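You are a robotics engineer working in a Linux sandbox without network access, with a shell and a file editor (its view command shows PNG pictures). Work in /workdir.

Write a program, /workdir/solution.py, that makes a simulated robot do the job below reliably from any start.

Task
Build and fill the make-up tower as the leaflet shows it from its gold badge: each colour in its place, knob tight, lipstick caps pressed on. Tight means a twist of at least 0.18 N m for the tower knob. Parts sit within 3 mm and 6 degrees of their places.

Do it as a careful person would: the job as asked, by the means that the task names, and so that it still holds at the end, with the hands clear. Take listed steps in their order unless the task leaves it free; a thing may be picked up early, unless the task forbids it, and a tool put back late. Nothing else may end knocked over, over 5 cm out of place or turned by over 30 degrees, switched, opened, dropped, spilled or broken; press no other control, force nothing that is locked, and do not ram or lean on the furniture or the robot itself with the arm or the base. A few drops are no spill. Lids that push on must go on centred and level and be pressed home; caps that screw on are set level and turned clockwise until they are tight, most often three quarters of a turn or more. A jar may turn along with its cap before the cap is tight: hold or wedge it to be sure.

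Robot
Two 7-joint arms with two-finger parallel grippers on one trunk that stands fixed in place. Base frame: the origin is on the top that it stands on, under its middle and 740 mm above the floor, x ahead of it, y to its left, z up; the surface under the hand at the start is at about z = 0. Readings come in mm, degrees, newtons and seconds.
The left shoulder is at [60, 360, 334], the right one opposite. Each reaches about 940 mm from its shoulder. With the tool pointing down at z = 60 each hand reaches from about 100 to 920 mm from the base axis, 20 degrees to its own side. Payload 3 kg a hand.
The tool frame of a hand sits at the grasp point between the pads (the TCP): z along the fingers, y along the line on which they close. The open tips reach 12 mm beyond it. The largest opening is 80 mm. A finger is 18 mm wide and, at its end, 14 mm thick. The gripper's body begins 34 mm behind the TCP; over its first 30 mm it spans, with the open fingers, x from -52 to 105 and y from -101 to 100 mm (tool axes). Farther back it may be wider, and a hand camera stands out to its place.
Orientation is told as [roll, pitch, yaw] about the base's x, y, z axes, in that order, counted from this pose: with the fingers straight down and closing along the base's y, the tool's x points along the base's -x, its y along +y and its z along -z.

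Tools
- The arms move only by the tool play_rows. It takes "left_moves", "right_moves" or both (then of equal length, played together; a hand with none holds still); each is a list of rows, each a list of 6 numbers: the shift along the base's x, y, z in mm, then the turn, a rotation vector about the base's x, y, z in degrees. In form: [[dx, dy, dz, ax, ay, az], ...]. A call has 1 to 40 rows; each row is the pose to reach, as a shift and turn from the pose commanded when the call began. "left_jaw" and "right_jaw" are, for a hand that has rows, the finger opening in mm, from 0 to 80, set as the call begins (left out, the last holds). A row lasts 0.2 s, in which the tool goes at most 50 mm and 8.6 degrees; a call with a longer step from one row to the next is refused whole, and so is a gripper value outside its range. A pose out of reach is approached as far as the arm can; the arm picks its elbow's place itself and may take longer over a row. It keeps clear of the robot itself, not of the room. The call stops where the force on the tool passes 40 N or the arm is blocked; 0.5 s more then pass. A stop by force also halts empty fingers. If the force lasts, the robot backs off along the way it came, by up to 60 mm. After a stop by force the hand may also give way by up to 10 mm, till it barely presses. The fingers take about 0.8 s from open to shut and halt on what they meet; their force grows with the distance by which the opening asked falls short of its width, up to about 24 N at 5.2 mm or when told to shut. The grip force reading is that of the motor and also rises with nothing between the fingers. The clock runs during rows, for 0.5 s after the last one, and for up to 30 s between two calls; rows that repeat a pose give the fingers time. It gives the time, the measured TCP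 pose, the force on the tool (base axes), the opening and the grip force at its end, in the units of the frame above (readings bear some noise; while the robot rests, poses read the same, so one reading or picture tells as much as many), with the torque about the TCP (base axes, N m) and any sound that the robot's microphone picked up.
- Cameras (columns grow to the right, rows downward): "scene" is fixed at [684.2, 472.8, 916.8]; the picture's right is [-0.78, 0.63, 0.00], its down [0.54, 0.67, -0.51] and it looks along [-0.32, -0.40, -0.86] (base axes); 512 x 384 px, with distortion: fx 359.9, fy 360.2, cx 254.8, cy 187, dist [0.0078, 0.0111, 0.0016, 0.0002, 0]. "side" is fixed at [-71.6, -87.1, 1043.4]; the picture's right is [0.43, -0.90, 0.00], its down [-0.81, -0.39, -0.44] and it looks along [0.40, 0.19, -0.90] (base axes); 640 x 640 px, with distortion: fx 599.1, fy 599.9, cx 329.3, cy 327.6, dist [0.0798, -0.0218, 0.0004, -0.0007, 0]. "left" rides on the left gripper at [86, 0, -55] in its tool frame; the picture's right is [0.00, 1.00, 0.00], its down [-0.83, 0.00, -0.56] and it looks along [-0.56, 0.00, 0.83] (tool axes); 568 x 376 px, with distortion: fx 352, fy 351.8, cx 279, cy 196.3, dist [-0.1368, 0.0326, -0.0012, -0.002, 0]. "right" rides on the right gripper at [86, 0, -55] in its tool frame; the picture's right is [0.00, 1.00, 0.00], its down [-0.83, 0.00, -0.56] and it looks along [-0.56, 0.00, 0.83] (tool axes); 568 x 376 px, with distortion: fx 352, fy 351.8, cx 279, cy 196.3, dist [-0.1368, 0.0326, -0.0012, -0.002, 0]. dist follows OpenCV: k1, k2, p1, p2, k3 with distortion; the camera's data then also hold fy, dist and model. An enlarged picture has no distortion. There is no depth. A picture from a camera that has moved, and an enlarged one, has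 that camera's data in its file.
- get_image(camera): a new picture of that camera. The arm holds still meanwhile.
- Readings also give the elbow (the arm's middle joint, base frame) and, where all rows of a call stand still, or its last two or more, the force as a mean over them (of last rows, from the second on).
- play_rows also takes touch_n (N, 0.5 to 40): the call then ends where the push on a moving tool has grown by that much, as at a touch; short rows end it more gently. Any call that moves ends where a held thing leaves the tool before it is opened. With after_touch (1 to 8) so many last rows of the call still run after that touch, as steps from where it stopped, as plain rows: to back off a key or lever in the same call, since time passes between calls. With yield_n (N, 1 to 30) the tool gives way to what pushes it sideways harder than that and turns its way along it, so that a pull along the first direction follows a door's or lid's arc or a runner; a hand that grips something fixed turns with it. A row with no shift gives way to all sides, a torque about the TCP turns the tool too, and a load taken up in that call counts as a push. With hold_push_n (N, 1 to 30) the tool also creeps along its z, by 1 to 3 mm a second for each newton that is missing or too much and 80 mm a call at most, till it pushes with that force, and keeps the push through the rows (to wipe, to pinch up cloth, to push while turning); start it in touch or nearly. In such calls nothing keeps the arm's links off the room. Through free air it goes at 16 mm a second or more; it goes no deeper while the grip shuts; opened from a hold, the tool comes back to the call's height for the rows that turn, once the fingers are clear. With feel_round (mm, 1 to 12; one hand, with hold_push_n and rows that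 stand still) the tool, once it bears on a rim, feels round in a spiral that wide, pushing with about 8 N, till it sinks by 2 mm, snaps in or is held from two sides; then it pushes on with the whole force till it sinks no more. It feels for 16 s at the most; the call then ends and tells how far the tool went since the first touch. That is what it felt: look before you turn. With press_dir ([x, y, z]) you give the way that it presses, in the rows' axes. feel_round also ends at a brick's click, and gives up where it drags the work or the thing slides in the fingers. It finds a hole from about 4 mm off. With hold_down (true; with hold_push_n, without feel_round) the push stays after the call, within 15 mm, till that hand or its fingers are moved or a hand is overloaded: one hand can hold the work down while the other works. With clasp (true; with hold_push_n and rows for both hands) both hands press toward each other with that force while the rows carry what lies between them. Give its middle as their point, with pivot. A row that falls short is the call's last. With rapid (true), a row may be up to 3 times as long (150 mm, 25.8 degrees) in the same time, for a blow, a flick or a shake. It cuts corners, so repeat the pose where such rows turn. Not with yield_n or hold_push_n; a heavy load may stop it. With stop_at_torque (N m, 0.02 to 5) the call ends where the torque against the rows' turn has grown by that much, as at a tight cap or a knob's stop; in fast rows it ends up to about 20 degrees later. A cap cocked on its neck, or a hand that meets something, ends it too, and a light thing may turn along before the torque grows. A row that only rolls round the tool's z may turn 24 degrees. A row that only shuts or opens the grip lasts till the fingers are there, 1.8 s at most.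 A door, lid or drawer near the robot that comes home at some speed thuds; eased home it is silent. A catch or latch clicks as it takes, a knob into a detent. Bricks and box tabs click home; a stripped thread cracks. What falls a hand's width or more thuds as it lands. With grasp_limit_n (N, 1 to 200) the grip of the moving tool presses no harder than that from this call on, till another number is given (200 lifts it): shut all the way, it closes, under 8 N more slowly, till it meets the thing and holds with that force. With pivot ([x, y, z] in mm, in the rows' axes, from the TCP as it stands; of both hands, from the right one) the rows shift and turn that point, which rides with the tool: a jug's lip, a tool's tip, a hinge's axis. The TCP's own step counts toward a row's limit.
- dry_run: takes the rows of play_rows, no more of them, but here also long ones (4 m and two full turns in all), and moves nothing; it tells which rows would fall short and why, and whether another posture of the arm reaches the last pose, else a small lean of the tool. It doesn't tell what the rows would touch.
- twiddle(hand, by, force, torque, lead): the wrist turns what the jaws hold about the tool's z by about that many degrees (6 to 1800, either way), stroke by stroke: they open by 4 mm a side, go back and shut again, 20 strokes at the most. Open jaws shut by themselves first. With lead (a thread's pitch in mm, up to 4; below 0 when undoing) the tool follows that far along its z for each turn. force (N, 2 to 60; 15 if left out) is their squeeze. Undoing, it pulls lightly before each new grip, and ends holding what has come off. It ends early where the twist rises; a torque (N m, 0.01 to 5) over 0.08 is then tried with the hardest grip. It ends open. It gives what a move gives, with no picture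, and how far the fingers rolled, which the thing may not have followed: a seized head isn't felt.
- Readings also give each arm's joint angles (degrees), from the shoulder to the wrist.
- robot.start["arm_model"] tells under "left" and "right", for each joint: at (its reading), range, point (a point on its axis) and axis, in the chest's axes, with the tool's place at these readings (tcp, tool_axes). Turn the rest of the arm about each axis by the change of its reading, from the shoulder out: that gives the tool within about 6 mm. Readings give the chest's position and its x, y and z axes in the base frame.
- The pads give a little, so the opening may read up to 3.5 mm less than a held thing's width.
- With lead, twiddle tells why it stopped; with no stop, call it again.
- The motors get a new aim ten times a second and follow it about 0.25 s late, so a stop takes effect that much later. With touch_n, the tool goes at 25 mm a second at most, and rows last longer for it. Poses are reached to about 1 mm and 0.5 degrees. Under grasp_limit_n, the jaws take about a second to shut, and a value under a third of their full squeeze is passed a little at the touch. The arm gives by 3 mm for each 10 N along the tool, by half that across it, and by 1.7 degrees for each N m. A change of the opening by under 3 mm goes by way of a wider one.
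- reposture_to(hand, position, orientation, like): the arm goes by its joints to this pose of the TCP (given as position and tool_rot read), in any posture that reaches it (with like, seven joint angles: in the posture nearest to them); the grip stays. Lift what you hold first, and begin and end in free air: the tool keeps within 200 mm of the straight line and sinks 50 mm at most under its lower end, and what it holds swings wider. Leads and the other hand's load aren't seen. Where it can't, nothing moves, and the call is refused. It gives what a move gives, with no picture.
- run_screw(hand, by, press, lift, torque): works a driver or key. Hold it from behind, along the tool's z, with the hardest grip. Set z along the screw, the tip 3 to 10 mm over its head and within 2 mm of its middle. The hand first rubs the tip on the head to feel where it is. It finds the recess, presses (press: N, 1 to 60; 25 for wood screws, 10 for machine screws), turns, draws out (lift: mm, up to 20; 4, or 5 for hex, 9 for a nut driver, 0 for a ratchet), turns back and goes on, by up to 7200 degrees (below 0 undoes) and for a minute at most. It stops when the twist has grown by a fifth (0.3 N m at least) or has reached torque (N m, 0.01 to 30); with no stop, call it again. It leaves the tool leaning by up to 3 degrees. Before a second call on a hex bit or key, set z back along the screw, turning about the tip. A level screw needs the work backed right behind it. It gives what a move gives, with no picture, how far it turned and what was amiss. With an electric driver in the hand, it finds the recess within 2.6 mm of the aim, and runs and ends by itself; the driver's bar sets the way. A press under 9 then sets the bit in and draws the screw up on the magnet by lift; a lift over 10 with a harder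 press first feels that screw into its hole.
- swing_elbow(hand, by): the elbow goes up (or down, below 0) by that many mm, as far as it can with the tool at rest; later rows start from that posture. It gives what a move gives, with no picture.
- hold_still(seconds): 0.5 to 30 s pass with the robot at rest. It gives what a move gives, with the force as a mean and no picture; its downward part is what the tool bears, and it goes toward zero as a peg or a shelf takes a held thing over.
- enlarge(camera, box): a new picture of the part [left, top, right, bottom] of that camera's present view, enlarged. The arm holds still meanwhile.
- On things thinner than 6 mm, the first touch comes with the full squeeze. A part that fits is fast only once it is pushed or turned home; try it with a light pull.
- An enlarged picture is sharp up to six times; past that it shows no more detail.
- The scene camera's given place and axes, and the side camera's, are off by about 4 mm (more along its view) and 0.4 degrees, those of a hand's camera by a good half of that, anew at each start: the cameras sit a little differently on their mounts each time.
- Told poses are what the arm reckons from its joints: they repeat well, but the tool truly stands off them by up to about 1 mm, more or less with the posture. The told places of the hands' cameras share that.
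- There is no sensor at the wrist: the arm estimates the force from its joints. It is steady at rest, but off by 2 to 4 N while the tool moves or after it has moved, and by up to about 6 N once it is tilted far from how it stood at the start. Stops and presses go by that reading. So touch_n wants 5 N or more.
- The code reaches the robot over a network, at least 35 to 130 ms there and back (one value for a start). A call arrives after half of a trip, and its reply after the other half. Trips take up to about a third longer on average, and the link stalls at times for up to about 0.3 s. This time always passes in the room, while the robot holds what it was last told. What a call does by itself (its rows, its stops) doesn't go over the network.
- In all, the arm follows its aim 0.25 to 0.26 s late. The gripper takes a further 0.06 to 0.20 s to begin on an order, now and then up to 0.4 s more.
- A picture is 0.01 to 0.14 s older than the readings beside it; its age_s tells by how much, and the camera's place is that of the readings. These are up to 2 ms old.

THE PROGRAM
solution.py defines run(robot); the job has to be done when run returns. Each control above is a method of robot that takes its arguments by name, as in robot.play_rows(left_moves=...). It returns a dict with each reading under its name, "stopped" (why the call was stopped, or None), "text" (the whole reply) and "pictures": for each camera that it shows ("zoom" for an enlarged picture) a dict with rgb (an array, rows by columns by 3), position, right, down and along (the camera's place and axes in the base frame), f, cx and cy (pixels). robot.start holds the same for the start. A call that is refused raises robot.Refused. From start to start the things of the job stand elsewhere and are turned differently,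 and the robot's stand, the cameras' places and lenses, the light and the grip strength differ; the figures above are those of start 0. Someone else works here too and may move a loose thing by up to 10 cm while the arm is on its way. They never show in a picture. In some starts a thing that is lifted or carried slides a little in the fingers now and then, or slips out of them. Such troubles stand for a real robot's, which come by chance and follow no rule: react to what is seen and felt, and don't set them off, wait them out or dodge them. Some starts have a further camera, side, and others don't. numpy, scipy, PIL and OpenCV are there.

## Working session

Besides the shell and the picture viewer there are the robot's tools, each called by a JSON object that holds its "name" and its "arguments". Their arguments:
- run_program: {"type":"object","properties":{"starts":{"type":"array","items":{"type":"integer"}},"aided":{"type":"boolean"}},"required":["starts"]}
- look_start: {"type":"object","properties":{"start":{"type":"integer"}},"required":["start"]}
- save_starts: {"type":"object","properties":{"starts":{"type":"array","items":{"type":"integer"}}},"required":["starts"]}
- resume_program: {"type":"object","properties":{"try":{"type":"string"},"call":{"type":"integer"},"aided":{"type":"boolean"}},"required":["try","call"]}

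Start 0 reads:
time: 0.0
left_position: [472.3, 472.8, 353.3]
left_tool_rot: [0.0, 0.0, 0.0]
left_force: [0.0, 0.0, 0.0]
left_ft_torque: [0.0, 0.0, 0.0]
left_width: 80.0
left_finger_force: 0.1
left_joint angles: [-15.7, -21.8, 0.4, 138.4, 0.2, 63.4, -15.4]
left_elbow: [21.0, 348.0, 657.9]
right_position: [554.6, -102.5, 264.2]
right_tool_rot: [0.0, -0.1, 0.1]
right_force: [0.0, 0.0, 0.0]
right_ft_torque: [0.0, 0.0, 0.0]
right_width: 80.0
right_finger_force: 0.1
right_joint angles: [22.6, 5.9, 5.0, 121.6, -0.6, 52.4, 27.9]
right_elbow: [162.9, -308.9, 639.9]
chest position: [0.0, -0.2, 334.0]
chest axes: [[1.0, 0.0, 0.0], [0.0, 1.0, 0.0], [0.0, 0.0, 1.0]]
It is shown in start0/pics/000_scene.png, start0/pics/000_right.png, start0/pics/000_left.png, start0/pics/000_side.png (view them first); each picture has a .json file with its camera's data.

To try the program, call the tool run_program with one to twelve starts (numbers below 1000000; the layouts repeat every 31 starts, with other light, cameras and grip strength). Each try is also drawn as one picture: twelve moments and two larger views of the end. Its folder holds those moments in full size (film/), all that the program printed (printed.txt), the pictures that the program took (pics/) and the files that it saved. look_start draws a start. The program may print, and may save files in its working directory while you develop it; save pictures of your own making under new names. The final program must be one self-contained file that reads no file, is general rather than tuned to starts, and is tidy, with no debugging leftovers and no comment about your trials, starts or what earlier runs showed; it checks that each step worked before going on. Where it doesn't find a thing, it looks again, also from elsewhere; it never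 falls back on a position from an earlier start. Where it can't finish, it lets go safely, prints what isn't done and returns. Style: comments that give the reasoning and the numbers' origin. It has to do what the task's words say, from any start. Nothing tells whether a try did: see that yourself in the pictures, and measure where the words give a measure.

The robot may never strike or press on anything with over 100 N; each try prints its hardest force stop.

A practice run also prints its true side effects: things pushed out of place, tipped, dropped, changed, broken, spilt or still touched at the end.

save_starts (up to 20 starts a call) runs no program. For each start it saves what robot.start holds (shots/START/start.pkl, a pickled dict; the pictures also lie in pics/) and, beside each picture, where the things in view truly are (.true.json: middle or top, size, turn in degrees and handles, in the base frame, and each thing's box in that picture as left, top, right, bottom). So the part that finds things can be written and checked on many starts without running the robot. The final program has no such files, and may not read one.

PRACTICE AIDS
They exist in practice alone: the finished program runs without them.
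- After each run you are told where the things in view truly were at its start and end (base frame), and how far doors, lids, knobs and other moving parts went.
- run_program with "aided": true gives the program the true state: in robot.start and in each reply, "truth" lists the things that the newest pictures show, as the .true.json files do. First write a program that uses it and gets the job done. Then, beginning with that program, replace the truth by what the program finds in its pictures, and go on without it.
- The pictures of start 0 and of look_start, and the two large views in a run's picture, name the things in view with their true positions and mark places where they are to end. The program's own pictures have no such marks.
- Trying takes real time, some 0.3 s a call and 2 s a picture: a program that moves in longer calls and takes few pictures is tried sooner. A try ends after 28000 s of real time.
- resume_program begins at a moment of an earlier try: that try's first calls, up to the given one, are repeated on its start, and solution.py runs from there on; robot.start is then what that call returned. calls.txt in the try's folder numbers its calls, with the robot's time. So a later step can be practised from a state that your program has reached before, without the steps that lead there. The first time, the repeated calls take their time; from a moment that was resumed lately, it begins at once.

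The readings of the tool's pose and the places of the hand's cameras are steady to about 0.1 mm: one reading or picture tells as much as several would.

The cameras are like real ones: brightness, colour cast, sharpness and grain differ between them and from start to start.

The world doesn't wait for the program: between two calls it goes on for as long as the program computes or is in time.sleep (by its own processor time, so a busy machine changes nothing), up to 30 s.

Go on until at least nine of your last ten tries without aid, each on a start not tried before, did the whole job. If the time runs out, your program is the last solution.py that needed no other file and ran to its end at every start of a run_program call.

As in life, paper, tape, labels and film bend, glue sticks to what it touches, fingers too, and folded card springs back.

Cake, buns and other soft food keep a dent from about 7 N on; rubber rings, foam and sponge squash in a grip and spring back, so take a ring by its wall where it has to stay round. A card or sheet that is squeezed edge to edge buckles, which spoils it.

```bash
cd /workdir; ls -laR . | head -60; nproc; free -g; python3 -V
```

```text
.:
total 16
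drwxr-xr-x  4 agent agent 4096 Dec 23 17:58 .
drwxr-xr-x 22 root  root  4096 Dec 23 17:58 ..
drwxr-xr-x  2 agent agent 4096 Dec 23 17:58 pics
drwxr-xr-x  3 agent agent 4096 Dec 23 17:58 start0

./pics:
total 8
drwxr-xr-x 2 agent agent 4096 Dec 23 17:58 .
drwxr-xr-x 4 agent agent 4096 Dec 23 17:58 ..

./start0:
total 12
drwxr-xr-x 3 agent agent 4096 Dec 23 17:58 .
drwxr-xr-x 4 agent agent 4096 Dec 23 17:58 ..
drwxr-xr-x 2 agent agent 4096 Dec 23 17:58 pics

./start0/pics:
total 1428
drwxr-xr-x 2 agent agent   4096 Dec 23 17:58 .
drwxr-xr-x 3 agent agent   4096 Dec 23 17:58 ..
-rw-r--r-- 1 agent agent    273 Jan  1  1970 000_left.json
-rw-r--r-- 1 agent agent 259206 Jan  1  1970 000_left.png
-rw-r--r-- 1 agent agent    272 Jan  1  1970 000_right.json
-rw-r--r-- 1 agent agent 298733 Jan  1  1970 000_right.png
-rw-r--r-- 1 agent agent    270 Jan  1  1970 000_scene.json
-rw-r--r-- 1 agent agent 313466 Jan  1  1970 000_scene.png
-rw-r--r-- 1 agent agent    269 Jan  1  1970 000_side.json
-rw-r--r-- 1 agent agent 558251 Jan  1  1970 000_side.png
2
               total        used        free      shared  buff/cache   available
Mem:               3           0           3           0           0           3
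Swap:              0           0           0
Python 3.13.15
```

View /workdir/start0/pics/000_scene.png

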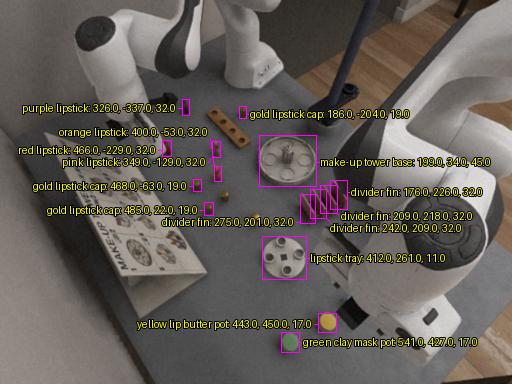

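View /workdir/start0/pics/000_right.png

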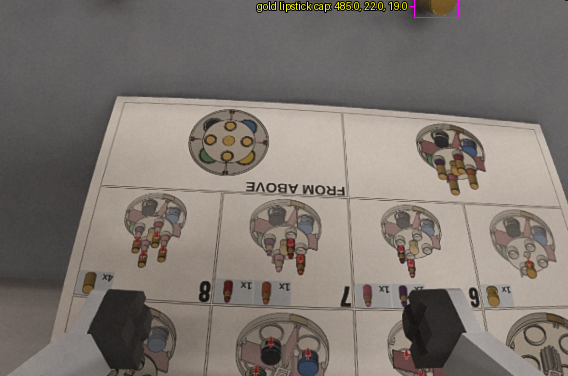

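View /workdir/start0/pics/000_left.png

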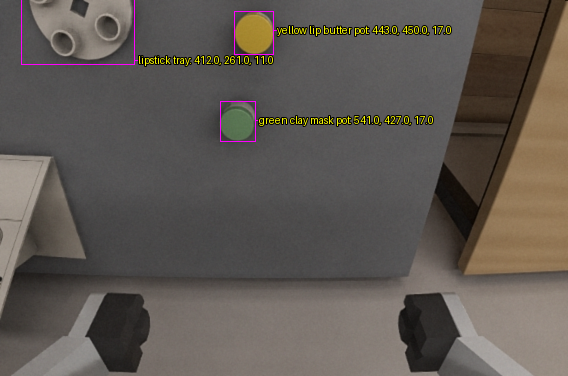

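View /workdir/start0/pics/000_side.png

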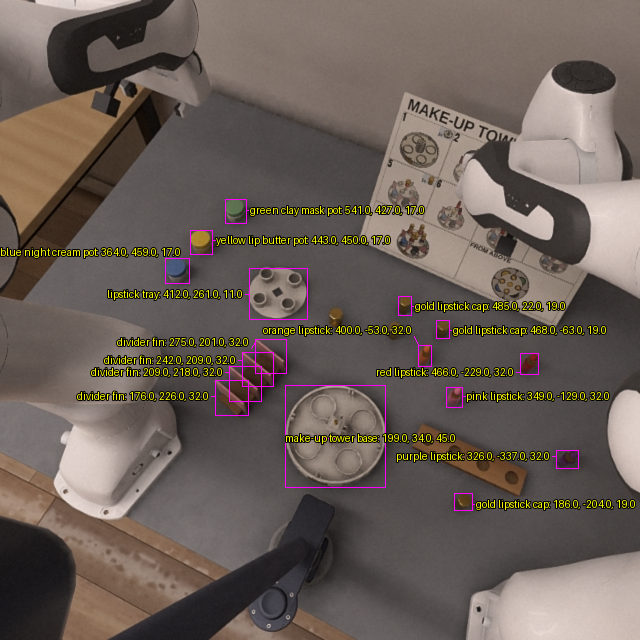

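{"name": "save_starts", "arguments": {"starts": [0,1,2,3,4,5,6,7,8,9,10,11,12,13,14,15]}}

```text
shots/0: start.pkl, pics/000_scene.true.json, pics/000_right.true.json, pics/000_left.true.json, pics/000_side.true.json
shots/1: start.pkl, pics/000_scene.true.json, pics/000_right.true.json, pics/000_left.true.json, pics/000_side.true.json
shots/2: start.pkl, pics/000_scene.true.json, pics/000_right.true.json, pics/000_left.true.json, pics/000_side.true.json
shots/3: start.pkl, pics/000_scene.true.json, pics/000_right.true.json, pics/000_left.true.json, pics/000_side.true.json
shots/4: start.pkl, pics/000_scene.true.json, pics/000_right.true.json, pics/000_left.true.json, pics/000_side.true.json
shots/5: start.pkl, pics/000_scene.true.json, pics/000_right.true.json, pics/000_left.true.json, pics/000_side.true.json
shots/6: start.pkl, pics/000_scene.true.json, pics/000_right.true.json, pics/000_left.true.json, pics/000_side.true.json
shots/7: start.pkl, pics/000_scene.true.json, pics/000_right.true.json, pics/000_left.true.json, pics/000_side.true.json
shots/8: start.pkl, pics/000_scene.true.json, pics/000_right.true.json, pics/000_left.true.json, pics/000_side.true.json
shots/9: start.pkl, pics/000_scene.true.json, pics/000_right.true.json, pics/000_left.true.json, pics/000_side.true.json
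shots/10: start.pkl, pics/000_scene.true.json, pics/000_right.true.json, pics/000_left.true.json, pics/000_side.true.json
shots/11: start.pkl, pics/000_scene.true.json, pics/000_right.true.json, pics/000_left.true.json, pics/000_side.true.json
shots/12: start.pkl, pics/000_scene.true.json, pics/000_right.true.json, pics/000_left.true.json, pics/000_side.true.json
shots/13: start.pkl, pics/000_scene.true.json, pics/000_right.true.json, pics/000_left.true.json, pics/000_side.true.json
shots/14: start.pkl, pics/000_scene.true.json, pics/000_right.true.json, pics/000_left.true.json, pics/000_side.true.json
shots/15: start.pkl, pics/000_scene.true.json, pics/000_right.true.json, pics/000_left.true.json, pics/000_side.true.json
```

```bash
cd /workdir; cat start0/pics/*.json; python3 -c "import cv2, scipy, numpy, PIL; print(cv2.__version__, scipy.__version__, numpy.__version__, PIL.__version__)"; pip list 2>/dev/null
```

```text
{"position": [384.9, 472.2, 408.6], "right": [0.0007, 1.0, -0.0007], "down": [0.8276, -0.0002, 0.5612], "along": [0.5612, -0.0009, -0.8276], "f": 352.0, "cx": 279.0, "cy": 196.3, "fy": 351.8, "dist": [-0.1368, 0.0326, -0.0012, -0.002, 0], "model": "radial", "age_s": 0.099}{"position": [469.0, -102.5, 319.0], "right": [-0.0004, 1.0, 0.0001], "down": [0.8267, 0.0003, 0.5627], "along": [0.5627, 0.0002, -0.8267], "f": 352.0, "cx": 279.0, "cy": 196.3, "fy": 351.8, "dist": [-0.1368, 0.0326, -0.0012, -0.002, 0], "model": "radial", "age_s": 0.096}{"position": [684.2, 472.8, 916.8], "right": [-0.7758, 0.631, 0.0], "down": [0.5426, 0.6671, -0.5105], "along": [-0.3221, -0.396, -0.8599], "f": 359.9, "cx": 254.8, "cy": 187.0, "fy": 360.2, "dist": [0.0078, 0.0111, 0.0016, 0.0002, 0], "model": "radial", "age_s": 0.098}{"position": [-71.6, -87.1, 1043.4], "right": [0.43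, -0.9028, 0.0], "down": [-0.8107, -0.3861, -0.44], "along": [0.3973, 0.1892, -0.898], "f": 599.1, "cx": 329.3, "cy": 327.6, "fy": 599.9, "dist": [0.0798, -0.0218, 0.0004, -0.0007, 0], "model": "radial", "age_s": 0.11}4.12.0 1.16.1 2.3.5 12.3.0
```

```bash
cd /workdir; ls shots/0 shots/0/pics; cat shots/0/pics/000_side.true.json; echo; python3 -c "
import pickle
d=pickle.load(open('shots/0/start.pkl','rb'))
for k,v in d.items():
    if k=='pictures':
        for c,p in v.items(): print(c,{a:(b if a!='rgb' else b.shape) for a,b in p.items()})
    else: print(k,':',v)
"
```

```text
shots/0:
pics
start.pkl

shots/0/pics:
000_left.json
000_left.png
000_left.true.json
000_right.json
000_right.png
000_right.true.json
000_scene.json
000_scene.png
000_scene.true.json
000_side.json
000_side.png
000_side.true.json
{"time_s": 0.0, "things": [{"name": "make-up tower base", "centre": [199.0, 34.0, 45.0], "size": [174.0, 174.0, 90.0], "yaw": -85.0, "tilt": 0, "foot_top_z": [0.0, 90.0], "box": [285, 385, 385, 487]}, {"name": "divider fin", "centre": [176.0, 226.0, 32.0], "size": [68.0, 3.0, 55.0], "yaw": -104.0, "tilt": 0, "foot_top_z": [4.0, 59.0], "box": [215, 380, 248, 415]}, {"name": "blue night cream pot", "centre": [364.0, 459.0, 17.0], "size": [39.0, 39.0, 33.0], "yaw": 95.0, "tilt": 0, "foot_top_z": [0.0, 33.0], "box": [165, 258, 189, 283]}, {"name": "red lipstick", "centre": [466.0, -229.0, 32.0], "size": [20.0, 20.0, 64.0], "yaw": -36.0, "tilt": 0, "foot_top_z": [0.0, 64.0], "box": [520, 353, 538, 374]}, {"name": "divider fin", "centre": [209.0, 218.0, 32.0], "size": [68.0, 3.0, 55.0], "yaw": -104.0, "tilt": 0, "foot_top_z": [4.0, 59.0], "box": [229, 366, 261, 401]}, {"name": "green clay mask pot", "centre": [541.0, 427.0, 17.0], "size": [39.0, 39.0, 33.0], "yaw": -8.0, "tilt":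 0, "foot_top_z": [0.0, 33.0], "box": [225, 199, 246, 223]}, {"name": "pink lipstick", "centre": [349.0, -129.0, 32.0], "size": [20.0, 20.0, 64.0], "yaw": -126.0, "tilt": 0, "foot_top_z": [0.0, 64.0], "box": [446, 387, 462, 407]}, {"name": "divider fin", "centre": [242.0, 209.0, 32.0], "size": [68.0, 3.0, 55.0], "yaw": -104.0, "tilt": 0, "foot_top_z": [4.0, 59.0], "box": [242, 352, 273, 386]}, {"name": "yellow lip butter pot", "centre": [443.0, 450.0, 17.0], "size": [39.0, 39.0, 33.0], "yaw": -46.0, "tilt": 0, "foot_top_z": [0.0, 33.0], "box": [190, 230, 212, 254]}, {"name": "purple lipstick", "centre": [326.0, -337.0, 32.0], "size": [20.0, 20.0, 64.0], "yaw": -73.0, "tilt": 0, "foot_top_z": [0.0, 64.0], "box": [556, 450, 578, 468]}, {"name": "divider fin", "centre": [275.0, 201.0, 32.0], "size": [68.0, 3.0, 55.0], "yaw": -104.0, "tilt": 0, "foot_top_z": [4.0, 59.0], "box": [255, 339, 286, 373]}, {"name": "orange lipstick", "centre": [400.0, -53.0, 32.0], "size": [20.0, 20.0, 64.0], "yaw": -159.0, "tilt": 0, "foot_top_z": [0.0, 64.0], "box": [418, 345, 431, 366]}, {"name": "lipstick tray", "centre": [412.0, 261.0, 11.0], "size": [113.0, 113.0, 22.0], "yaw": -121.0, "tilt": 0, "foot_top_z": [0.0, 22.0], "box": [249, 268, 307, 319]}, {"name": "gold lipstick cap", "centre": [186.0, -204.0, 19.0], "size": [21.0, 21.0, 37.0], "yaw": 45.0, "tilt": 0, "foot_top_z": [0.0, 37.0], "box": [454, 493, 472, 510]}, {"name": "gold lipstick cap", "centre": [485.0, 22.0, 19.0], "size": [21.0, 21.0, 37.0], "yaw": 88.0, "tilt": 0, "foot_top_z": [0.0, 37.0], "box": [398, 296, 411, 315]}, {"name": "gold lipstick cap", "centre": [468.0, -63.0, 19.0], "size": [21.0, 21.0, 37.0], "yaw": -144.0, "tilt": 0, "foot_top_z": [0.0, 37.0], "box": [436, 320, 449, 338]}]}
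stopped : None
text : time: 0.0
left_position: [472.3, 472.8, 353.3]
left_tool_rot: [0.0, 0.0, 0.0]
left_force: [0.0, 0.0, 0.0]
left_ft_torque: [0.0, 0.0, 0.0]
left_width: 80.0
left_finger_force: 0.1
left_joint angles: [-15.7, -21.8, 0.4, 138.4, 0.2, 63.4, -15.4]
left_elbow: [21.0, 348.0, 657.9]
right_position: [554.6, -102.5, 264.2]
right_tool_rot: [0.0, -0.1, 0.1]
right_force: [0.0, 0.0, 0.0]
right_ft_torque: [0.0, 0.0, 0.0]
right_width: 80.0
right_finger_force: 0.1
right_joint angles: [22.6, 5.9, 5.0, 121.6, -0.6, 52.4, 27.9]
right_elbow: [162.9, -308.9, 639.9]
chest position: [0.0, -0.2, 334.0]
chest axes: [[1.0, 0.0, 0.0], [0.0, 1.0, 0.0], [0.0, 0.0, 1.0]]
time : 0.0
left_position : [472.3, 472.8, 353.3]
left_tool_rot : [0.0, 0.0, 0.0]
left_force : [0.0, 0.0, 0.0]
left_ft_torque : [0.0, 0.0, 0.0]
left_width : 80.0
left_finger_force : 0.1
left_joint angles : [-15.7, -21.8, 0.4, 138.4, 0.2, 63.4, -15.4]
left_elbow : [21.0, 348.0, 657.9]
right_position : [554.6, -102.5, 264.2]
right_tool_rot : [0.0, -0.1, 0.1]
right_force : [0.0, 0.0, 0.0]
right_ft_torque : [0.0, 0.0, 0.0]
right_width : 80.0
right_finger_force : 0.1
right_joint angles : [22.6, 5.9, 5.0, 121.6, -0.6, 52.4, 27.9]
right_elbow : [162.9, -308.9, 639.9]
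chest position : [0.0, -0.2, 334.0]
chest axes : [[1.0, 0.0, 0.0], [0.0, 1.0, 0.0], [0.0, 0.0, 1.0]]
scene {'position': array([684.2, 472.8, 916.8]), 'right': array([-0.7758,  0.631 ,  0.    ]), 'down': array([ 0.5426,  0.6671, -0.5105]), 'along': array([-0.3221, -0.396 , -0.8599]), 'f': 359.9, 'cx': 254.8, 'cy': 187.0, 'fy': 360.2, 'dist': array([0.0078, 0.0111, 0.0016, 0.0002, 0.    ]), 'model': 'radial', 'age_s': 0.098, 'rgb': (384, 512, 3)}
right {'position': array([ 469. , -102.5,  319. ]), 'right': array([-4.e-04,  1.e+00,  1.e-04]), 'down': array([8.267e-01, 3.000e-04, 5.627e-01]), 'along': array([ 5.627e-01,  2.000e-04, -8.267e-01]), 'f': 352.0, 'cx': 279.0, 'cy': 196.3, 'fy': 351.8, 'dist': array([-0.1368,  0.0326, -0.0012, -0.002 ,  0.    ]), 'model': 'radial', 'age_s': 0.096, 'rgb': (376, 568, 3)}
left {'position': array([384.9, 472.2, 408.6]), 'right': array([ 7.e-04,  1.e+00, -7.e-04]), 'down': array([ 8.276e-01, -2.000e-04,  5.612e-01]), 'along': array([ 0.5612, -0.0009, -0.8276]), 'f': 352.0, 'cx': 279.0, 'cy': 196.3, 'fy': 351.8, 'dist': array([-0.1368,  0.0326, -0.0012, -0.002 ,  0.    ]), 'model': 'radial', 'age_s': 0.099, 'rgb': (376, 568, 3)}
side {'position': array([ -71.6,  -87.1, 1043.4]), 'right': array([ 0.43  , -0.9028,  0.    ]), 'down': array([-0.8107, -0.3861, -0.44  ]), 'along': array([ 0.3973,  0.1892, -0.898 ]), 'f': 599.1, 'cx': 329.3, 'cy': 327.6, 'fy': 599.9, 'dist': array([ 0.0798, -0.0218,  0.0004, -0.0007,  0.    ]), 'model': 'radial', 'age_s': 0.11, 'rgb': (640, 640, 3)}
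arm_model : {'left': {'at': [-15.75, -21.82, 0.42, 138.4, 0.17, 63.44, -15.41], 'range': [[-164.0, 164.0], [-99.0, 99.0], [-164.0, 164.0], [6.0, 174.0], [-164.0, 164.0], [-33.0, 179.0], [-209.0, 119.0]], 'point': [[60.0, 360.0, 0.0], [60.0, 360.0, 0.0], [-53.1, 328.1, 293.4], [20.8, 348.3, 324.1], [387.5, 449.3, 226.1], [387.5, 449.3, 226.1], [472.3, 472.7, 119.0]], 'axis': [[0.0, 0.0, -1.0], [-0.2714, 0.9625, 0.0], [0.3578, 0.1009, -0.9283], [-0.2648, 0.9643, 0.0028], [-0.8621, -0.238, 0.4474], [-0.2661, 0.9639, 0.0], [0.0003, 0.0, 1.0]], 'slides': [False, False, False, False, False, False, False], 'tcp': [472.3, 472.7, 19.0], 'tool_axes': [[-1.0, -0.0003, 0.0003], [-0.0003, 1.0, 0.0], [-0.0003, 0.0, -1.0]]}, 'right': {'at': [22.59, 5.94, 5.0, 121.62, -0.65, 52.4, 27.87], 'range': [[-164.0, 164.0], [-99.0, 99.0], [-164.0, 164.0], [6.0, 174.0], [-164.0, 164.0], [-33.0, 179.0], [-209.0, 119.0]], 'point': [[60.0, -360.0, 0.0], [60.0, -360.0, 0.0], [90.2, -347.4, 314.3], [162.9, -309.4, 305.8], [476.7, -143.9, 137.3], [476.7, -143.9, 137.3], [554.5, -102.6, 30.4]], 'axis': [[0.0, 0.0, 1.0], [-0.3841, 0.9233, 0.0], [0.0956, 0.0398, 0.9946], [-0.4627, 0.8865, 0.009], [0.7004, 0.3718, -0.6093], [-0.4688, 0.8833, 0.0001], [0.0009, 0.0006, -1.0]], 'slides': [False, False, False, False, False, False, False], 'tcp': [554.6, -102.5, -69.6], 'tool_axes': [[-1.0, -0.0015, -0.0009], [-0.0015, 1.0, 0.0006], [0.0009, 0.0006, -1.0]]}}
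```

{"name": "save_starts", "arguments": {"starts": [16,17,18,19,20,21,22,23,24,25,26,27,28,29,30]}}

```text
shots/16: start.pkl, pics/000_scene.true.json, pics/000_right.true.json, pics/000_left.true.json, pics/000_side.true.json
shots/17: start.pkl, pics/000_scene.true.json, pics/000_right.true.json, pics/000_left.true.json, pics/000_side.true.json
shots/18: start.pkl, pics/000_scene.true.json, pics/000_right.true.json, pics/000_left.true.json, pics/000_side.true.json
shots/19: start.pkl, pics/000_scene.true.json, pics/000_right.true.json, pics/000_left.true.json, pics/000_side.true.json
shots/20: start.pkl, pics/000_scene.true.json, pics/000_right.true.json, pics/000_left.true.json, pics/000_side.true.json
shots/21: start.pkl, pics/000_scene.true.json, pics/000_right.true.json, pics/000_left.true.json, pics/000_side.true.json
shots/22: start.pkl, pics/000_scene.true.json, pics/000_right.true.json, pics/000_left.true.json, pics/000_side.true.json
shots/23: start.pkl, pics/000_scene.true.json, pics/000_right.true.json, pics/000_left.true.json, pics/000_side.true.json
shots/24: start.pkl, pics/000_scene.true.json, pics/000_right.true.json, pics/000_left.true.json, pics/000_side.true.json
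shots/25: start.pkl, pics/000_scene.true.json, pics/000_right.true.json, pics/000_left.true.json, pics/000_side.true.json
shots/26: start.pkl, pics/000_scene.true.json, pics/000_right.true.json, pics/000_left.true.json, pics/000_side.true.json
shots/27: start.pkl, pics/000_scene.true.json, pics/000_right.true.json, pics/000_left.true.json, pics/000_side.true.json
shots/28: start.pkl, pics/000_scene.true.json, pics/000_right.true.json, pics/000_left.true.json, pics/000_side.true.json
shots/29: start.pkl, pics/000_scene.true.json, pics/000_right.true.json, pics/000_left.true.json, pics/000_side.true.json
shots/30: start.pkl, pics/000_scene.true.json, pics/000_right.true.json, pics/000_left.true.json, pics/000_side.true.json
```

```bash
cd /workdir; mkdir -p dev; cat > dev/ov.py <<'E'
import pickle, json, glob, numpy as np, cv2
from PIL import Image
for s in range(31):
    d=pickle.load(open(f'shots/{s}/start.pkl','rb'))
    T={}
    for f in glob.glob(f'shots/{s}/pics/*.true.json'):
        for t in json.load(open(f))['things']:
            T[(t['name'],tuple(t['centre']))]=t
    print('--',s,list(d['pictures']), d['left_position'],d['right_position'], d['chest position'] if 'chest position' in d else [k for k in d if 'chest' in k], np.round(d['pictures']['scene']['position']))
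    print('   ', '; '.join(f"{t['name'].replace('make-up ','').replace('lipstick','L').replace('divider ','')} {t['centre'][0]:.0f},{t['centre'][1]:.0f},{t['yaw']:.0f}" for k,t in sorted(T.items())))
E
python3 dev/ov.py
```

```text
-- 0 ['scene', 'right', 'left', 'side'] [472.3, 472.8, 353.3] [554.6, -102.5, 264.2] [0.0, -0.2, 334.0] [684. 473. 917.]
    blue night cream pot 364,459,95; fin 176,226,-104; fin 209,218,-104; fin 242,209,-104; fin 275,201,-104; gold L cap 186,-204,45; gold L cap 468,-63,-144; gold L cap 485,22,88; green clay mask pot 541,427,-8; L tray 412,261,-121; tower base 199,34,-85; orange L 400,-53,-159; pink L 349,-129,-126; purple L 326,-337,-73; red L 466,-229,-36; yellow lip butter pot 443,450,-46
-- 1 ['scene', 'right', 'left', 'side'] [475.1, 251.5, 349.9] [620.0, -240.8, 305.8] [0.1, 0.0, 334.0] [ 279. -651.  769.]
    black eye gel pot 477,349,-138; blue night cream pot 224,-56,-101; fin 158,170,-100; fin 191,164,-100; fin 225,158,-100; fin 258,152,-100; gold L cap 198,-360,40; gold L cap 534,40,-117; green clay mask pot 374,445,105; L tray 478,206,-91; tower base 350,0,-90; orange L 475,-279,-17; pink L 404,-330,-176; purple L 215,-130,76; red L 453,-189,-50; yellow lip butter pot 308,312,-83
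-- 2 ['scene', 'right', 'left', 'side'] [440.2, 422.8, 347.2] [565.8, -77.1, 303.9] [0.1, -0.1, 333.9] [ 469. -524.  901.]
    black eye gel pot 328,196,159; blue night cream pot 326,300,-146; fin 154,191,-84; fin 187,194,-84; fin 221,198,-84; fin 255,202,-84; gold L cap 285,-226,111; gold L cap 499,-288,-84; green clay mask pot 238,351,-21; L tray 442,58,-88; tower base 243,39,90; orange L 223,-94,65; pink L 123,-227,-88; purple L 366,-38,-17; red L 470,-47,38; yellow lip butter pot 36,206,108
-- 3 ['scene', 'right', 'left', 'side'] [354.2, 537.7, 291.9] [485.1, 5.2, 266.3] [-0.1, -0.1, 333.9] [ -64. -136.  923.]
    black eye gel pot 351,669,60; blue night cream pot 500,495,-120; fin 246,384,-81; fin 280,390,-81; fin 313,395,-81; fin 347,401,-81; gold L cap 139,-1,126; gold L cap 522,-44,-56; green clay mask pot 158,469,-13; L tray 572,371,-79; tower base 250,230,87; orange L 466,-84,-62; pink L 494,51,-4; purple L 413,-12,124; red L 458,131,159; yellow lip butter pot 382,492,116
-- 4 ['scene', 'right', 'left', 'side'] [488.6, 280.0, 291.8] [583.5, -209.2, 249.1] [-0.0, -0.0, 334.0] [  94.  962. 1006.]
    black eye gel pot 382,428,3; blue night cream pot 294,-11,-39; fin 246,216,-109; fin 278,205,-109; fin 311,194,-109; fin 343,183,-109; gold L cap 162,-236,24; gold L cap 512,-212,-160; green clay mask pot 233,388,-140; L tray 509,229,-78; tower base 471,35,175; orange L 261,49,74; pink L 320,-134,-167; purple L 300,-434,41; red L 481,-325,56; yellow lip butter pot 229,111,-126
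-- 5 ['scene', 'right', 'left', 'side'] [544.8, 167.7, 273.5] [482.1, -255.5, 328.9] [0.0, -0.0, 334.1] [382. 833. 601.]
    black eye gel pot 298,264,-43; blue night cream pot 199,69,41; fin 197,165,-88; fin 231,166,-88; fin 265,168,-88; fin 299,169,-88; gold L cap 428,-268,86; gold L cap 464,-151,169; green clay mask pot 423,416,8; L tray 428,187,-144; tower base 340,-21,-94; orange L 384,-181,84; pink L 117,-13,87; purple L 505,-69,-13; red L 444,-212,-116; yellow lip butter pot 530,-5,-119
-- 6 ['scene', 'right', 'left', 'side'] [520.7, 396.3, 314.8] [535.4, -128.8, 250.9] [-0.1, 0.1, 334.0] [266. 675. 839.]
    black eye gel pot 497,186,-171; blue night cream pot 467,288,-44; fin 277,263,-113; fin 309,250,-113; fin 340,237,-113; fin 371,223,-113; gold L cap 499,-19,-170; gold L cap 567,88,109; green clay mask pot 188,238,-172; L tray 269,388,81; tower base 174,37,-3; orange L 548,-88,-41; pink L 365,146,-125; purple L 364,-55,165; red L 409,-173,-20; yellow lip butter pot 493,116,-106
-- 7 ['scene', 'right', 'left', 'side'] [514.0, -96.9, 261.4] [387.1, -533.4, 296.3] [-0.0, 0.1, 334.0] [-253.  207.  831.]
    black eye gel pot -71,-64,75; blue night cream pot 24,-198,42; fin 245,-17,-68; fin 276,-4,-68; fin 308,8,-68; fin 339,21,-68; gold L cap 222,-417,105; gold L cap 456,-331,92; green clay mask pot 58,131,103; L tray 429,-148,6; tower base 250,-200,-90; orange L 345,-455,107; pink L 468,-449,67; purple L 244,-341,146; red L 161,-69,-174; yellow lip butter pot 411,119,-94
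-- 8 ['scene', 'right', 'left', 'side'] [595.3, 321.8, 352.6] [501.3, -196.6, 303.3] [0.1, 0.0, 334.1] [187. 721. 863.]
    black eye gel pot 213,407,-155; blue night cream pot 264,478,-44; fin 256,170,-73; fin 288,179,-73; fin 321,189,-73; fin 353,199,-73; gold L cap 135,-69,166; gold L cap 507,71,166; green clay mask pot 159,78,-27; L tray 483,221,-152; tower base 375,15,-172; orange L 549,-207,-154; pink L 536,-85,-14; purple L 431,-262,148; red L 527,-22,45; yellow lip butter pot 96,154,-168
-- 9 ['scene', 'right', 'left', 'side'] [596.1, -30.4, 346.1] [503.6, -485.1, 319.1] [0.0, -0.0, 334.0] [  23. -751.  828.]
    black eye gel pot 221,298,100; blue night cream pot 326,223,-74; fin 290,-4,-83; fin 324,0,-83; fin 358,4,-83; fin 391,9,-83; gold L cap 375,-407,117; gold L cap 532,-254,179; green clay mask pot 143,94,-21; L tray 157,-137,171; tower base 379,-186,118; orange L 421,-409,-123; pink L 562,-376,-90; purple L 161,-458,115; red L 228,-264,-138; yellow lip butter pot 421,104,-56
-- 10 ['scene', 'right', 'left', 'side'] [542.8, 105.0, 281.6] [460.6, -233.0, 349.7] [-0.1, -0.1, 334.0] [ 236. 1075.  842.]
    black eye gel pot 413,395,1; blue night cream pot 278,225,-115; fin 225,128,-90; fin 259,128,-90; fin 293,128,-90; fin 327,129,-90; gold L cap 200,-455,-12; gold L cap 239,-84,178; green clay mask pot 222,-21,162; L tray 506,224,-176; tower base 364,-18,-84; orange L 178,-120,86; pink L 137,-226,-29; purple L 349,-153,-77; red L 312,-278,-70; yellow lip butter pot 502,-5,98
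-- 11 ['scene', 'right', 'left', 'side'] [639.8, 198.5, 331.4] [526.6, -238.0, 319.1] [-0.0, -0.1, 334.0] [343. 705. 848.]
    black eye gel pot 449,58,-120; blue night cream pot 365,486,-99; fin 273,215,-99; fin 307,209,-99; fin 340,204,-99; fin 374,198,-99; gold L cap 369,-307,-84; gold L cap 379,-192,-169; green clay mask pot 169,263,-63; L tray 533,335,-86; tower base 278,-8,11; orange L 307,-294,-83; pink L 457,-146,99; purple L 331,-191,-41; red L 189,-267,77; yellow lip butter pot 397,335,-167
-- 12 ['scene', 'right', 'left', 'side'] [513.6, -32.0, 294.8] [365.7, -441.4, 289.5] [-0.1, -0.1, 334.1] [-143.  208.  878.]
    black eye gel pot 107,-41,-124; blue night cream pot 176,-39,-40; fin 269,-21,-126; fin 296,-41,-126; fin 324,-61,-126; fin 352,-81,-126; gold L cap 450,-580,-84; gold L cap 485,-401,90; green clay mask pot 437,172,154; L tray 522,37,58; tower base 321,-223,95; orange L 441,-369,-57; pink L 321,-455,175; purple L 115,-507,-43; red L 337,-360,-78; yellow lip butter pot 299,189,109
-- 13 ['scene', 'right', 'left', 'side'] [552.7, -87.7, 295.9] [436.7, -521.3, 353.3] [0.1, -0.0, 333.8] [410. 947. 998.]
    black eye gel pot 442,-66,126; blue night cream pot 189,222,171; fin 128,-18,-88; fin 162,-17,-88; fin 196,-16,-88; fin 230,-15,-88; gold L cap 332,-250,-164; gold L cap 501,-241,-81; green clay mask pot 309,269,-132; L tray 425,105,-145; tower base 143,-167,7; orange L 343,-356,-111; pink L 428,-248,-156; purple L 373,-305,125; red L 316,-422,128; yellow lip butter pot 254,344,-109
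-- 14 ['scene', 'right', 'left', 'side'] [550.8, 363.2, 329.1] [676.0, -141.5, 262.7] [0.0, 0.1, 333.9] [353. 740. 736.]
    black eye gel pot 430,338,-75; blue night cream pot 153,94,-7; fin 269,212,-79; fin 303,218,-79; fin 336,225,-79; fin 369,232,-79; gold L cap 286,-108,58; gold L cap 438,-268,-134; green clay mask pot 195,370,-104; L tray 567,239,37; tower base 396,17,-175; orange L 388,-175,-11; pink L 501,-133,-2; purple L 466,-189,-60; red L 179,-266,84; yellow lip butter pot 124,189,-80
-- 15 ['scene', 'right', 'left', 'side'] [439.5, 538.0, 352.2] [508.7, 76.6, 246.0] [-0.1, -0.2, 333.9] [282. 896. 782.]
    black eye gel pot 410,428,-154; blue night cream pot 479,450,12; fin 212,378,-88; fin 246,380,-88; fin 280,381,-88; fin 314,382,-88; gold L cap 127,103,139; gold L cap 481,8,-65; green clay mask pot 230,281,-21; L tray 478,264,-15; tower base 300,150,-90; orange L 140,-235,115; pink L 343,-68,119; purple L 150,162,-48; red L 347,-130,158; yellow lip butter pot 482,136,-24
-- 16 ['scene', 'right', 'left', 'side'] [555.6, 170.2, 293.4] [600.1, -258.1, 267.6] [0.2, 0.1, 334.1] [325. 771. 606.]
    black eye gel pot 432,176,71; blue night cream pot 155,-2,-144; fin 203,246,-124; fin 232,228,-124; fin 260,209,-124; fin 288,190,-124; gold L cap 427,-250,109; gold L cap 488,-202,14; green clay mask pot 183,113,83; L tray 516,294,30; tower base 375,-5,-89; orange L 334,-276,169; pink L 213,-64,8; purple L 101,-102,177; red L 385,-292,-66; yellow lip butter pot 535,-14,-70
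-- 17 ['scene', 'right', 'left', 'side'] [610.1, 97.3, 313.3] [527.6, -405.2, 256.7] [0.0, 0.1, 334.0] [374. 632. 708.]
    black eye gel pot 288,288,-38; blue night cream pot 328,214,121; fin 196,123,-115; fin 227,108,-115; fin 258,94,-115; fin 289,80,-115; gold L cap 349,-194,-44; gold L cap 430,-239,70; green clay mask pot 103,126,-39; L tray 467,42,-53; tower base 202,-91,155; orange L 439,-184,-118; pink L 349,-400,-53; purple L 154,-472,54; red L 483,-251,44; yellow lip butter pot 408,174,-129
-- 18 ['scene', 'right', 'left', 'side'] [566.6, 219.5, 243.4] [523.3, -209.4, 249.3] [-0.0, -0.0, 334.1] [475. 702. 640.]
    black eye gel pot 342,318,-159; blue night cream pot 181,53,52; fin 313,233,-93; fin 347,232,-93; fin 381,230,-93; fin 415,228,-93; gold L cap 188,-74,75; gold L cap 391,-284,134; green clay mask pot 71,103,35; L tray 585,245,34; tower base 383,-11,-92; orange L 435,-235,42; pink L 198,-160,120; purple L 403,-189,86; red L 456,-332,-4; yellow lip butter pot 457,136,144
-- 19 ['scene', 'right', 'left', 'side'] [544.8, 417.7, 292.8] [625.0, -103.4, 324.4] [0.1, 0.2, 334.1] [  0. 878. 688.]
    black eye gel pot 353,241,-42; blue night cream pot 143,457,-66; fin 192,296,-104; fin 225,287,-104; fin 258,279,-104; fin 291,270,-104; gold L cap 224,-306,-175; gold L cap 503,164,139; green clay mask pot 231,415,63; L tray 399,383,-94; tower base 350,100,-90; orange L 535,-160,-116; pink L 145,-108,-133; purple L 468,11,-173; red L 363,-201,-88; yellow lip butter pot 356,568,-71
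-- 20 ['scene', 'right', 'left', 'side'] [469.5, 304.6, 304.0] [669.6, -132.5, 308.5] [0.0, -0.0, 334.0] [419. 824. 819.]
    black eye gel pot 185,482,148; blue night cream pot 240,324,116; fin 255,221,-89; fin 289,222,-89; fin 323,222,-89; fin 357,223,-89; gold L cap 426,-232,-74; gold L cap 429,235,151; green clay mask pot 325,325,-158; L tray 493,386,119; tower base 311,67,-87; orange L 102,-128,10; pink L 290,-55,112; purple L 380,-118,-145; red L 268,-183,5; yellow lip butter pot 114,180,82
-- 21 ['scene', 'right', 'left', 'side'] [623.2, 131.3, 322.4] [423.7, -310.4, 258.5] [0.0, -0.1, 334.2] [199. 671. 761.]
    black eye gel pot 133,169,-96; blue night cream pot 155,33,170; fin 278,90,-95; fin 312,86,-95; fin 346,83,-95; fin 379,80,-95; gold L cap 214,-89,175; gold L cap 348,-252,-95; green clay mask pot 432,352,146; L tray 490,166,62; tower base 352,-81,-90; orange L 433,-227,-13; pink L 373,-200,22; purple L 523,-372,-14; red L 374,-430,-126; yellow lip butter pot 208,258,-179
-- 22 ['scene', 'right', 'left', 'side'] [515.5, 218.6, 262.0] [586.5, -256.9, 331.4] [-0.1, 0.1, 334.0] [ -0. 781. 684.]
    black eye gel pot 162,448,-68; blue night cream pot 458,425,99; fin 295,189,-85; fin 329,192,-85; fin 363,195,-85; fin 397,197,-85; gold L cap 152,71,122; gold L cap 359,-453,-171; green clay mask pot 375,311,148; L tray 522,321,4; tower base 387,-9,-167; orange L 542,-15,112; pink L 214,-42,-1; purple L 383,-226,128; red L 409,-289,73; yellow lip butter pot 509,157,1
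-- 23 ['scene', 'right', 'left', 'side'] [460.9, 489.0, 315.6] [627.0, 30.7, 293.1] [-0.2, -0.1, 334.1] [ 252.  225. 1100.]
    black eye gel pot 344,640,177; blue night cream pot 122,483,131; fin 290,438,-115; fin 321,424,-115; fin 352,410,-115; fin 383,395,-115; gold L cap 110,-88,51; gold L cap 423,34,-6; green clay mask pot 222,387,-77; L tray 570,459,146; tower base 364,205,63; orange L 513,57,-4; pink L 193,285,175; purple L 153,265,7; red L 76,-19,87; yellow lip butter pot 376,569,112
-- 24 ['scene', 'right', 'left', 'side'] [514.2, 432.7, 265.3] [542.8, -77.7, 250.9] [0.0, -0.0, 334.1] [ 66. 746. 798.]
    black eye gel pot 513,402,26; blue night cream pot 514,150,-41; fin 172,306,-109; fin 204,295,-109; fin 236,284,-109; fin 268,273,-109; gold L cap 270,-298,74; gold L cap 482,-202,44; green clay mask pot 226,388,139; L tray 491,291,-89; tower base 293,97,146; orange L 138,-173,-155; pink L 401,-64,113; purple L 448,-135,-136; red L 326,-85,50; yellow lip butter pot 416,426,105
-- 25 ['scene', 'right', 'left', 'side'] [328.1, 438.3, 298.5] [536.9, 96.3, 328.9] [0.3, -0.1, 334.2] [663. 817. 669.]
    black eye gel pot 242,429,172; blue night cream pot 36,181,-68; fin 233,306,-84; fin 267,309,-84; fin 301,313,-84; fin 335,316,-84; gold L cap 103,-116,157; gold L cap 137,-225,-34; green clay mask pot 466,431,127; L tray 504,252,87; tower base 255,99,-148; orange L 477,59,25; pink L 519,-155,-16; purple L 163,-103,-123; red L 484,-20,52; yellow lip butter pot 338,512,57
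-- 26 ['scene', 'right', 'left', 'side'] [551.2, 180.9, 345.1] [531.9, -187.3, 326.5] [0.1, 0.1, 333.8] [-100.   -7.  890.]
    black eye gel pot 254,331,-94; blue night cream pot 176,154,70; fin 308,193,-58; fin 337,211,-58; fin 365,230,-58; fin 394,248,-58; gold L cap 170,-178,132; gold L cap 463,-199,169; green clay mask pot 92,191,-55; L tray 526,214,178; tower base 466,-14,70; orange L 329,-164,-52; pink L 325,-19,-161; purple L 98,-184,-111; red L 409,-265,132; yellow lip butter pot 367,373,-6
-- 27 ['scene', 'right', 'left', 'side'] [453.7, 328.1, 309.2] [673.2, -71.7, 279.8] [-0.1, 0.1, 334.0] [-113. -544. 1206.]
    black eye gel pot 328,362,51; blue night cream pot 228,303,66; fin 193,203,-84; fin 227,206,-84; fin 261,210,-84; fin 295,213,-84; gold L cap 279,-320,143; gold L cap 395,-195,-131; green clay mask pot 278,503,65; L tray 532,195,177; tower base 345,39,-179; orange L 338,-321,-175; pink L 133,-88,-11; purple L 472,30,174; red L 381,-125,-137; yellow lip butter pot 401,448,107
-- 28 ['scene', 'right', 'left', 'side'] [558.9, 37.1, 279.4] [493.7, -380.1, 250.2] [0.1, 0.0, 333.9] [110. 749. 653.]
    black eye gel pot 210,164,-24; blue night cream pot 373,223,-161; fin 271,105,-87; fin 305,107,-87; fin 339,109,-87; fin 373,111,-87; gold L cap 369,-134,-69; gold L cap 556,-76,6; green clay mask pot 283,376,-172; L tray 503,121,111; tower base 195,-106,-34; orange L 458,-317,-113; pink L 470,-218,-13; purple L 174,-305,-99; red L 347,-46,168; yellow lip butter pot 108,148,-142
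-- 29 ['scene', 'right', 'left', 'side'] [490.6, 458.4, 254.2] [561.5, 10.4, 312.0] [-0.0, -0.0, 333.9] [-182. -286.  835.]
    black eye gel pot 333,524,-42; blue night cream pot 507,240,168; fin 283,367,-122; fin 311,349,-122; fin 340,331,-122; fin 369,312,-122; gold L cap 105,-150,-172; gold L cap 201,-111,-85; green clay mask pot 170,471,43; L tray 493,423,-18; tower base 455,74,14; orange L 118,-75,-155; pink L 103,-10,-105; purple L 449,-147,-171; red L 200,224,16; yellow lip butter pot 279,185,-5
-- 30 ['scene', 'right', 'left', 'side'] [626.3, 237.9, 323.6] [612.7, -288.2, 336.4] [0.1, -0.0, 334.0] [ 381.  912. 1052.]
    black eye gel pot 148,124,-129; blue night cream pot 504,352,85; fin 278,190,-111; fin 310,178,-111; fin 342,166,-111; fin 374,154,-111; gold L cap 462,-290,-108; gold L cap 504,53,-109; green clay mask pot 208,337,-30; L tray 492,244,-84; tower base 350,0,-90; orange L 211,-32,83; pink L 449,-360,-1; purple L 380,-127,98; red L 204,-93,102; yellow lip butter pot 191,29,157
```

```bash
cd /workdir; cat > dev/mont.py <<'E'
import pickle, numpy as np, cv2
ims=[]
for s in range(12):
    d=pickle.load(open(f'shots/{s}/start.pkl','rb'))
    im=d['pictures']['scene']['rgb'].copy()
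    im=cv2.resize(im,(512,384))
    cv2.putText(im,str(s),(5,25),0,1,(255,255,0),2)
    ims.append(im)
m=np.vstack([np.hstack(ims[i*3:i*3+3]) for i in range(4)])
cv2.imwrite('dev/m.png',m[...,::-1])
E
python3 dev/mont.py
```

```text
(no output)
```

View /workdir/dev/m.png

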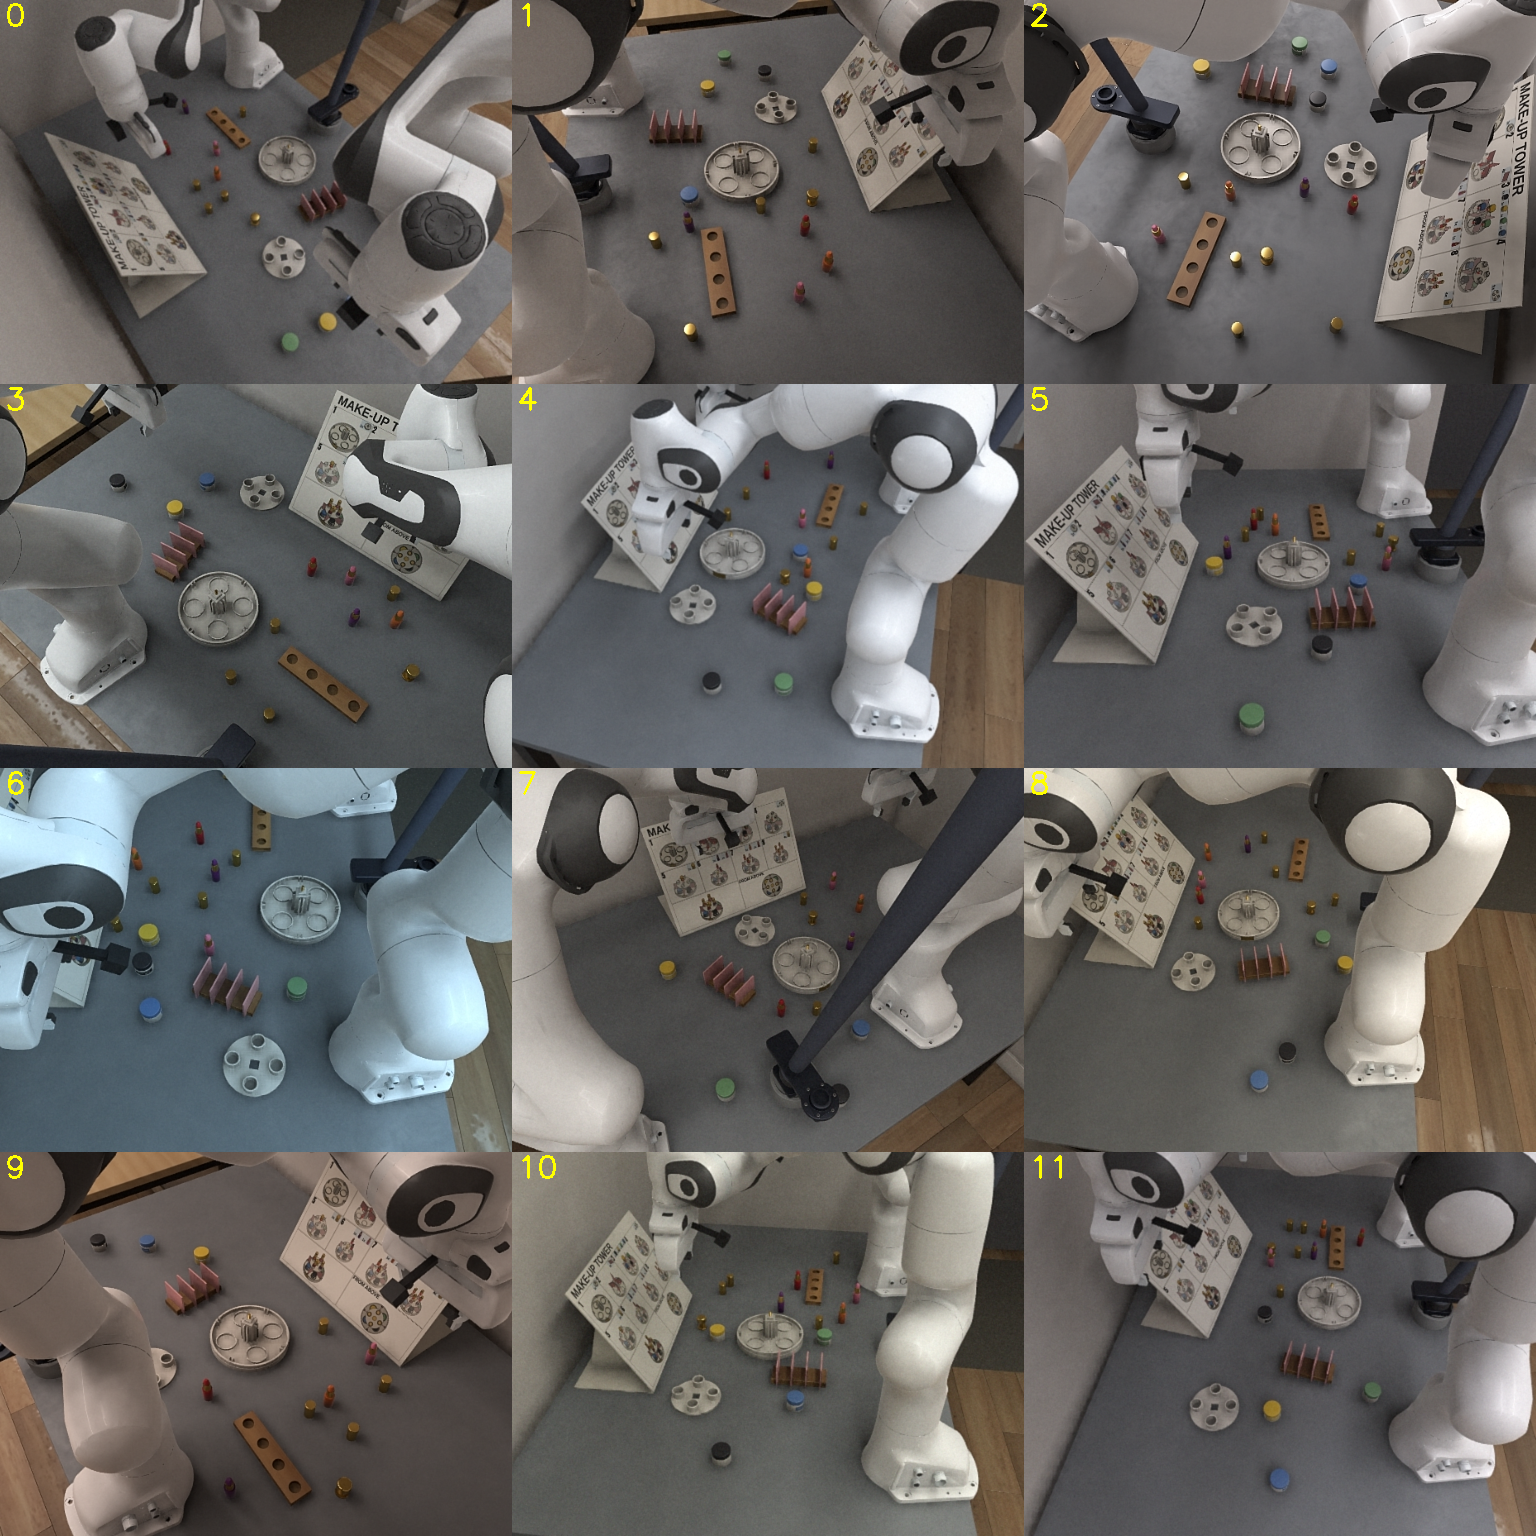

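```bash
cd /workdir; cat > solution.py <<'E'
import numpy as np, json, pickle
from scipy.spatial.transform import Rotation as Rot
R0=np.diag([-1.,1,-1])
def toolR(rpy): return Rot.from_euler('xyz',rpy,degrees=True).as_matrix()@R0
def run(robot):
    st=robot.start
    print(json.dumps(st.get('truth'),default=str))
    last=[st]
    def go(h,p,rpy,jaw=None):
        r=last[0]
        p0=np.array(r[h+'_position']); Ra=toolR(r[h+'_tool_rot']); Rb=toolR(rpy)
        d=np.array(p)-p0; rv=Rot.from_matrix(Rb@Ra.T).as_rotvec(degrees=True)
        n=int(max(np.linalg.norm(d)/40,np.linalg.norm(rv)/7))+1
        rows=[[*(d*(i+1)/n),*(rv*(i+1)/n)] for i in range(n)]
        kw={h+'_moves':[[float(x) for x in r] for r in rows]}
        if jaw is not None: kw[h+'_jaw']=jaw
        last[0]=robot.play_rows(**kw)
        print(last[0]['text'], list(last[0].get('pictures',{})))
    go('right',[500,-60,300],[0,-10,0])
    r=robot.get_image(camera='right'); print(r['text'], list(r))
    print(json.dumps(r.get('truth'),default=str))
    robot.enlarge(camera='right',box=[0,0,284,188])
    robot.enlarge(camera='right',box=[284,0,568,188])
    robot.enlarge(camera='right',box=[0,188,284,376])
    r=robot.enlarge(camera='right',box=[284,188,568,376])
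    print(r['text'],{k:(v if k!='rgb' else v.shape) for k,v in r['pictures']['zoom'].items()})
    go('right',[400,-300,300],[0,0,0])
    robot.enlarge(camera='side',box=[360,80,640,340])
    robot.enlarge(camera='side',box=[380,90,500,210])
    robot.enlarge(camera='side',box=[275,375,395,495])
    r=robot.get_image(camera='side')
    print(json.dumps(r.get('truth'),default=str))
E
```

```text
(no output)
```

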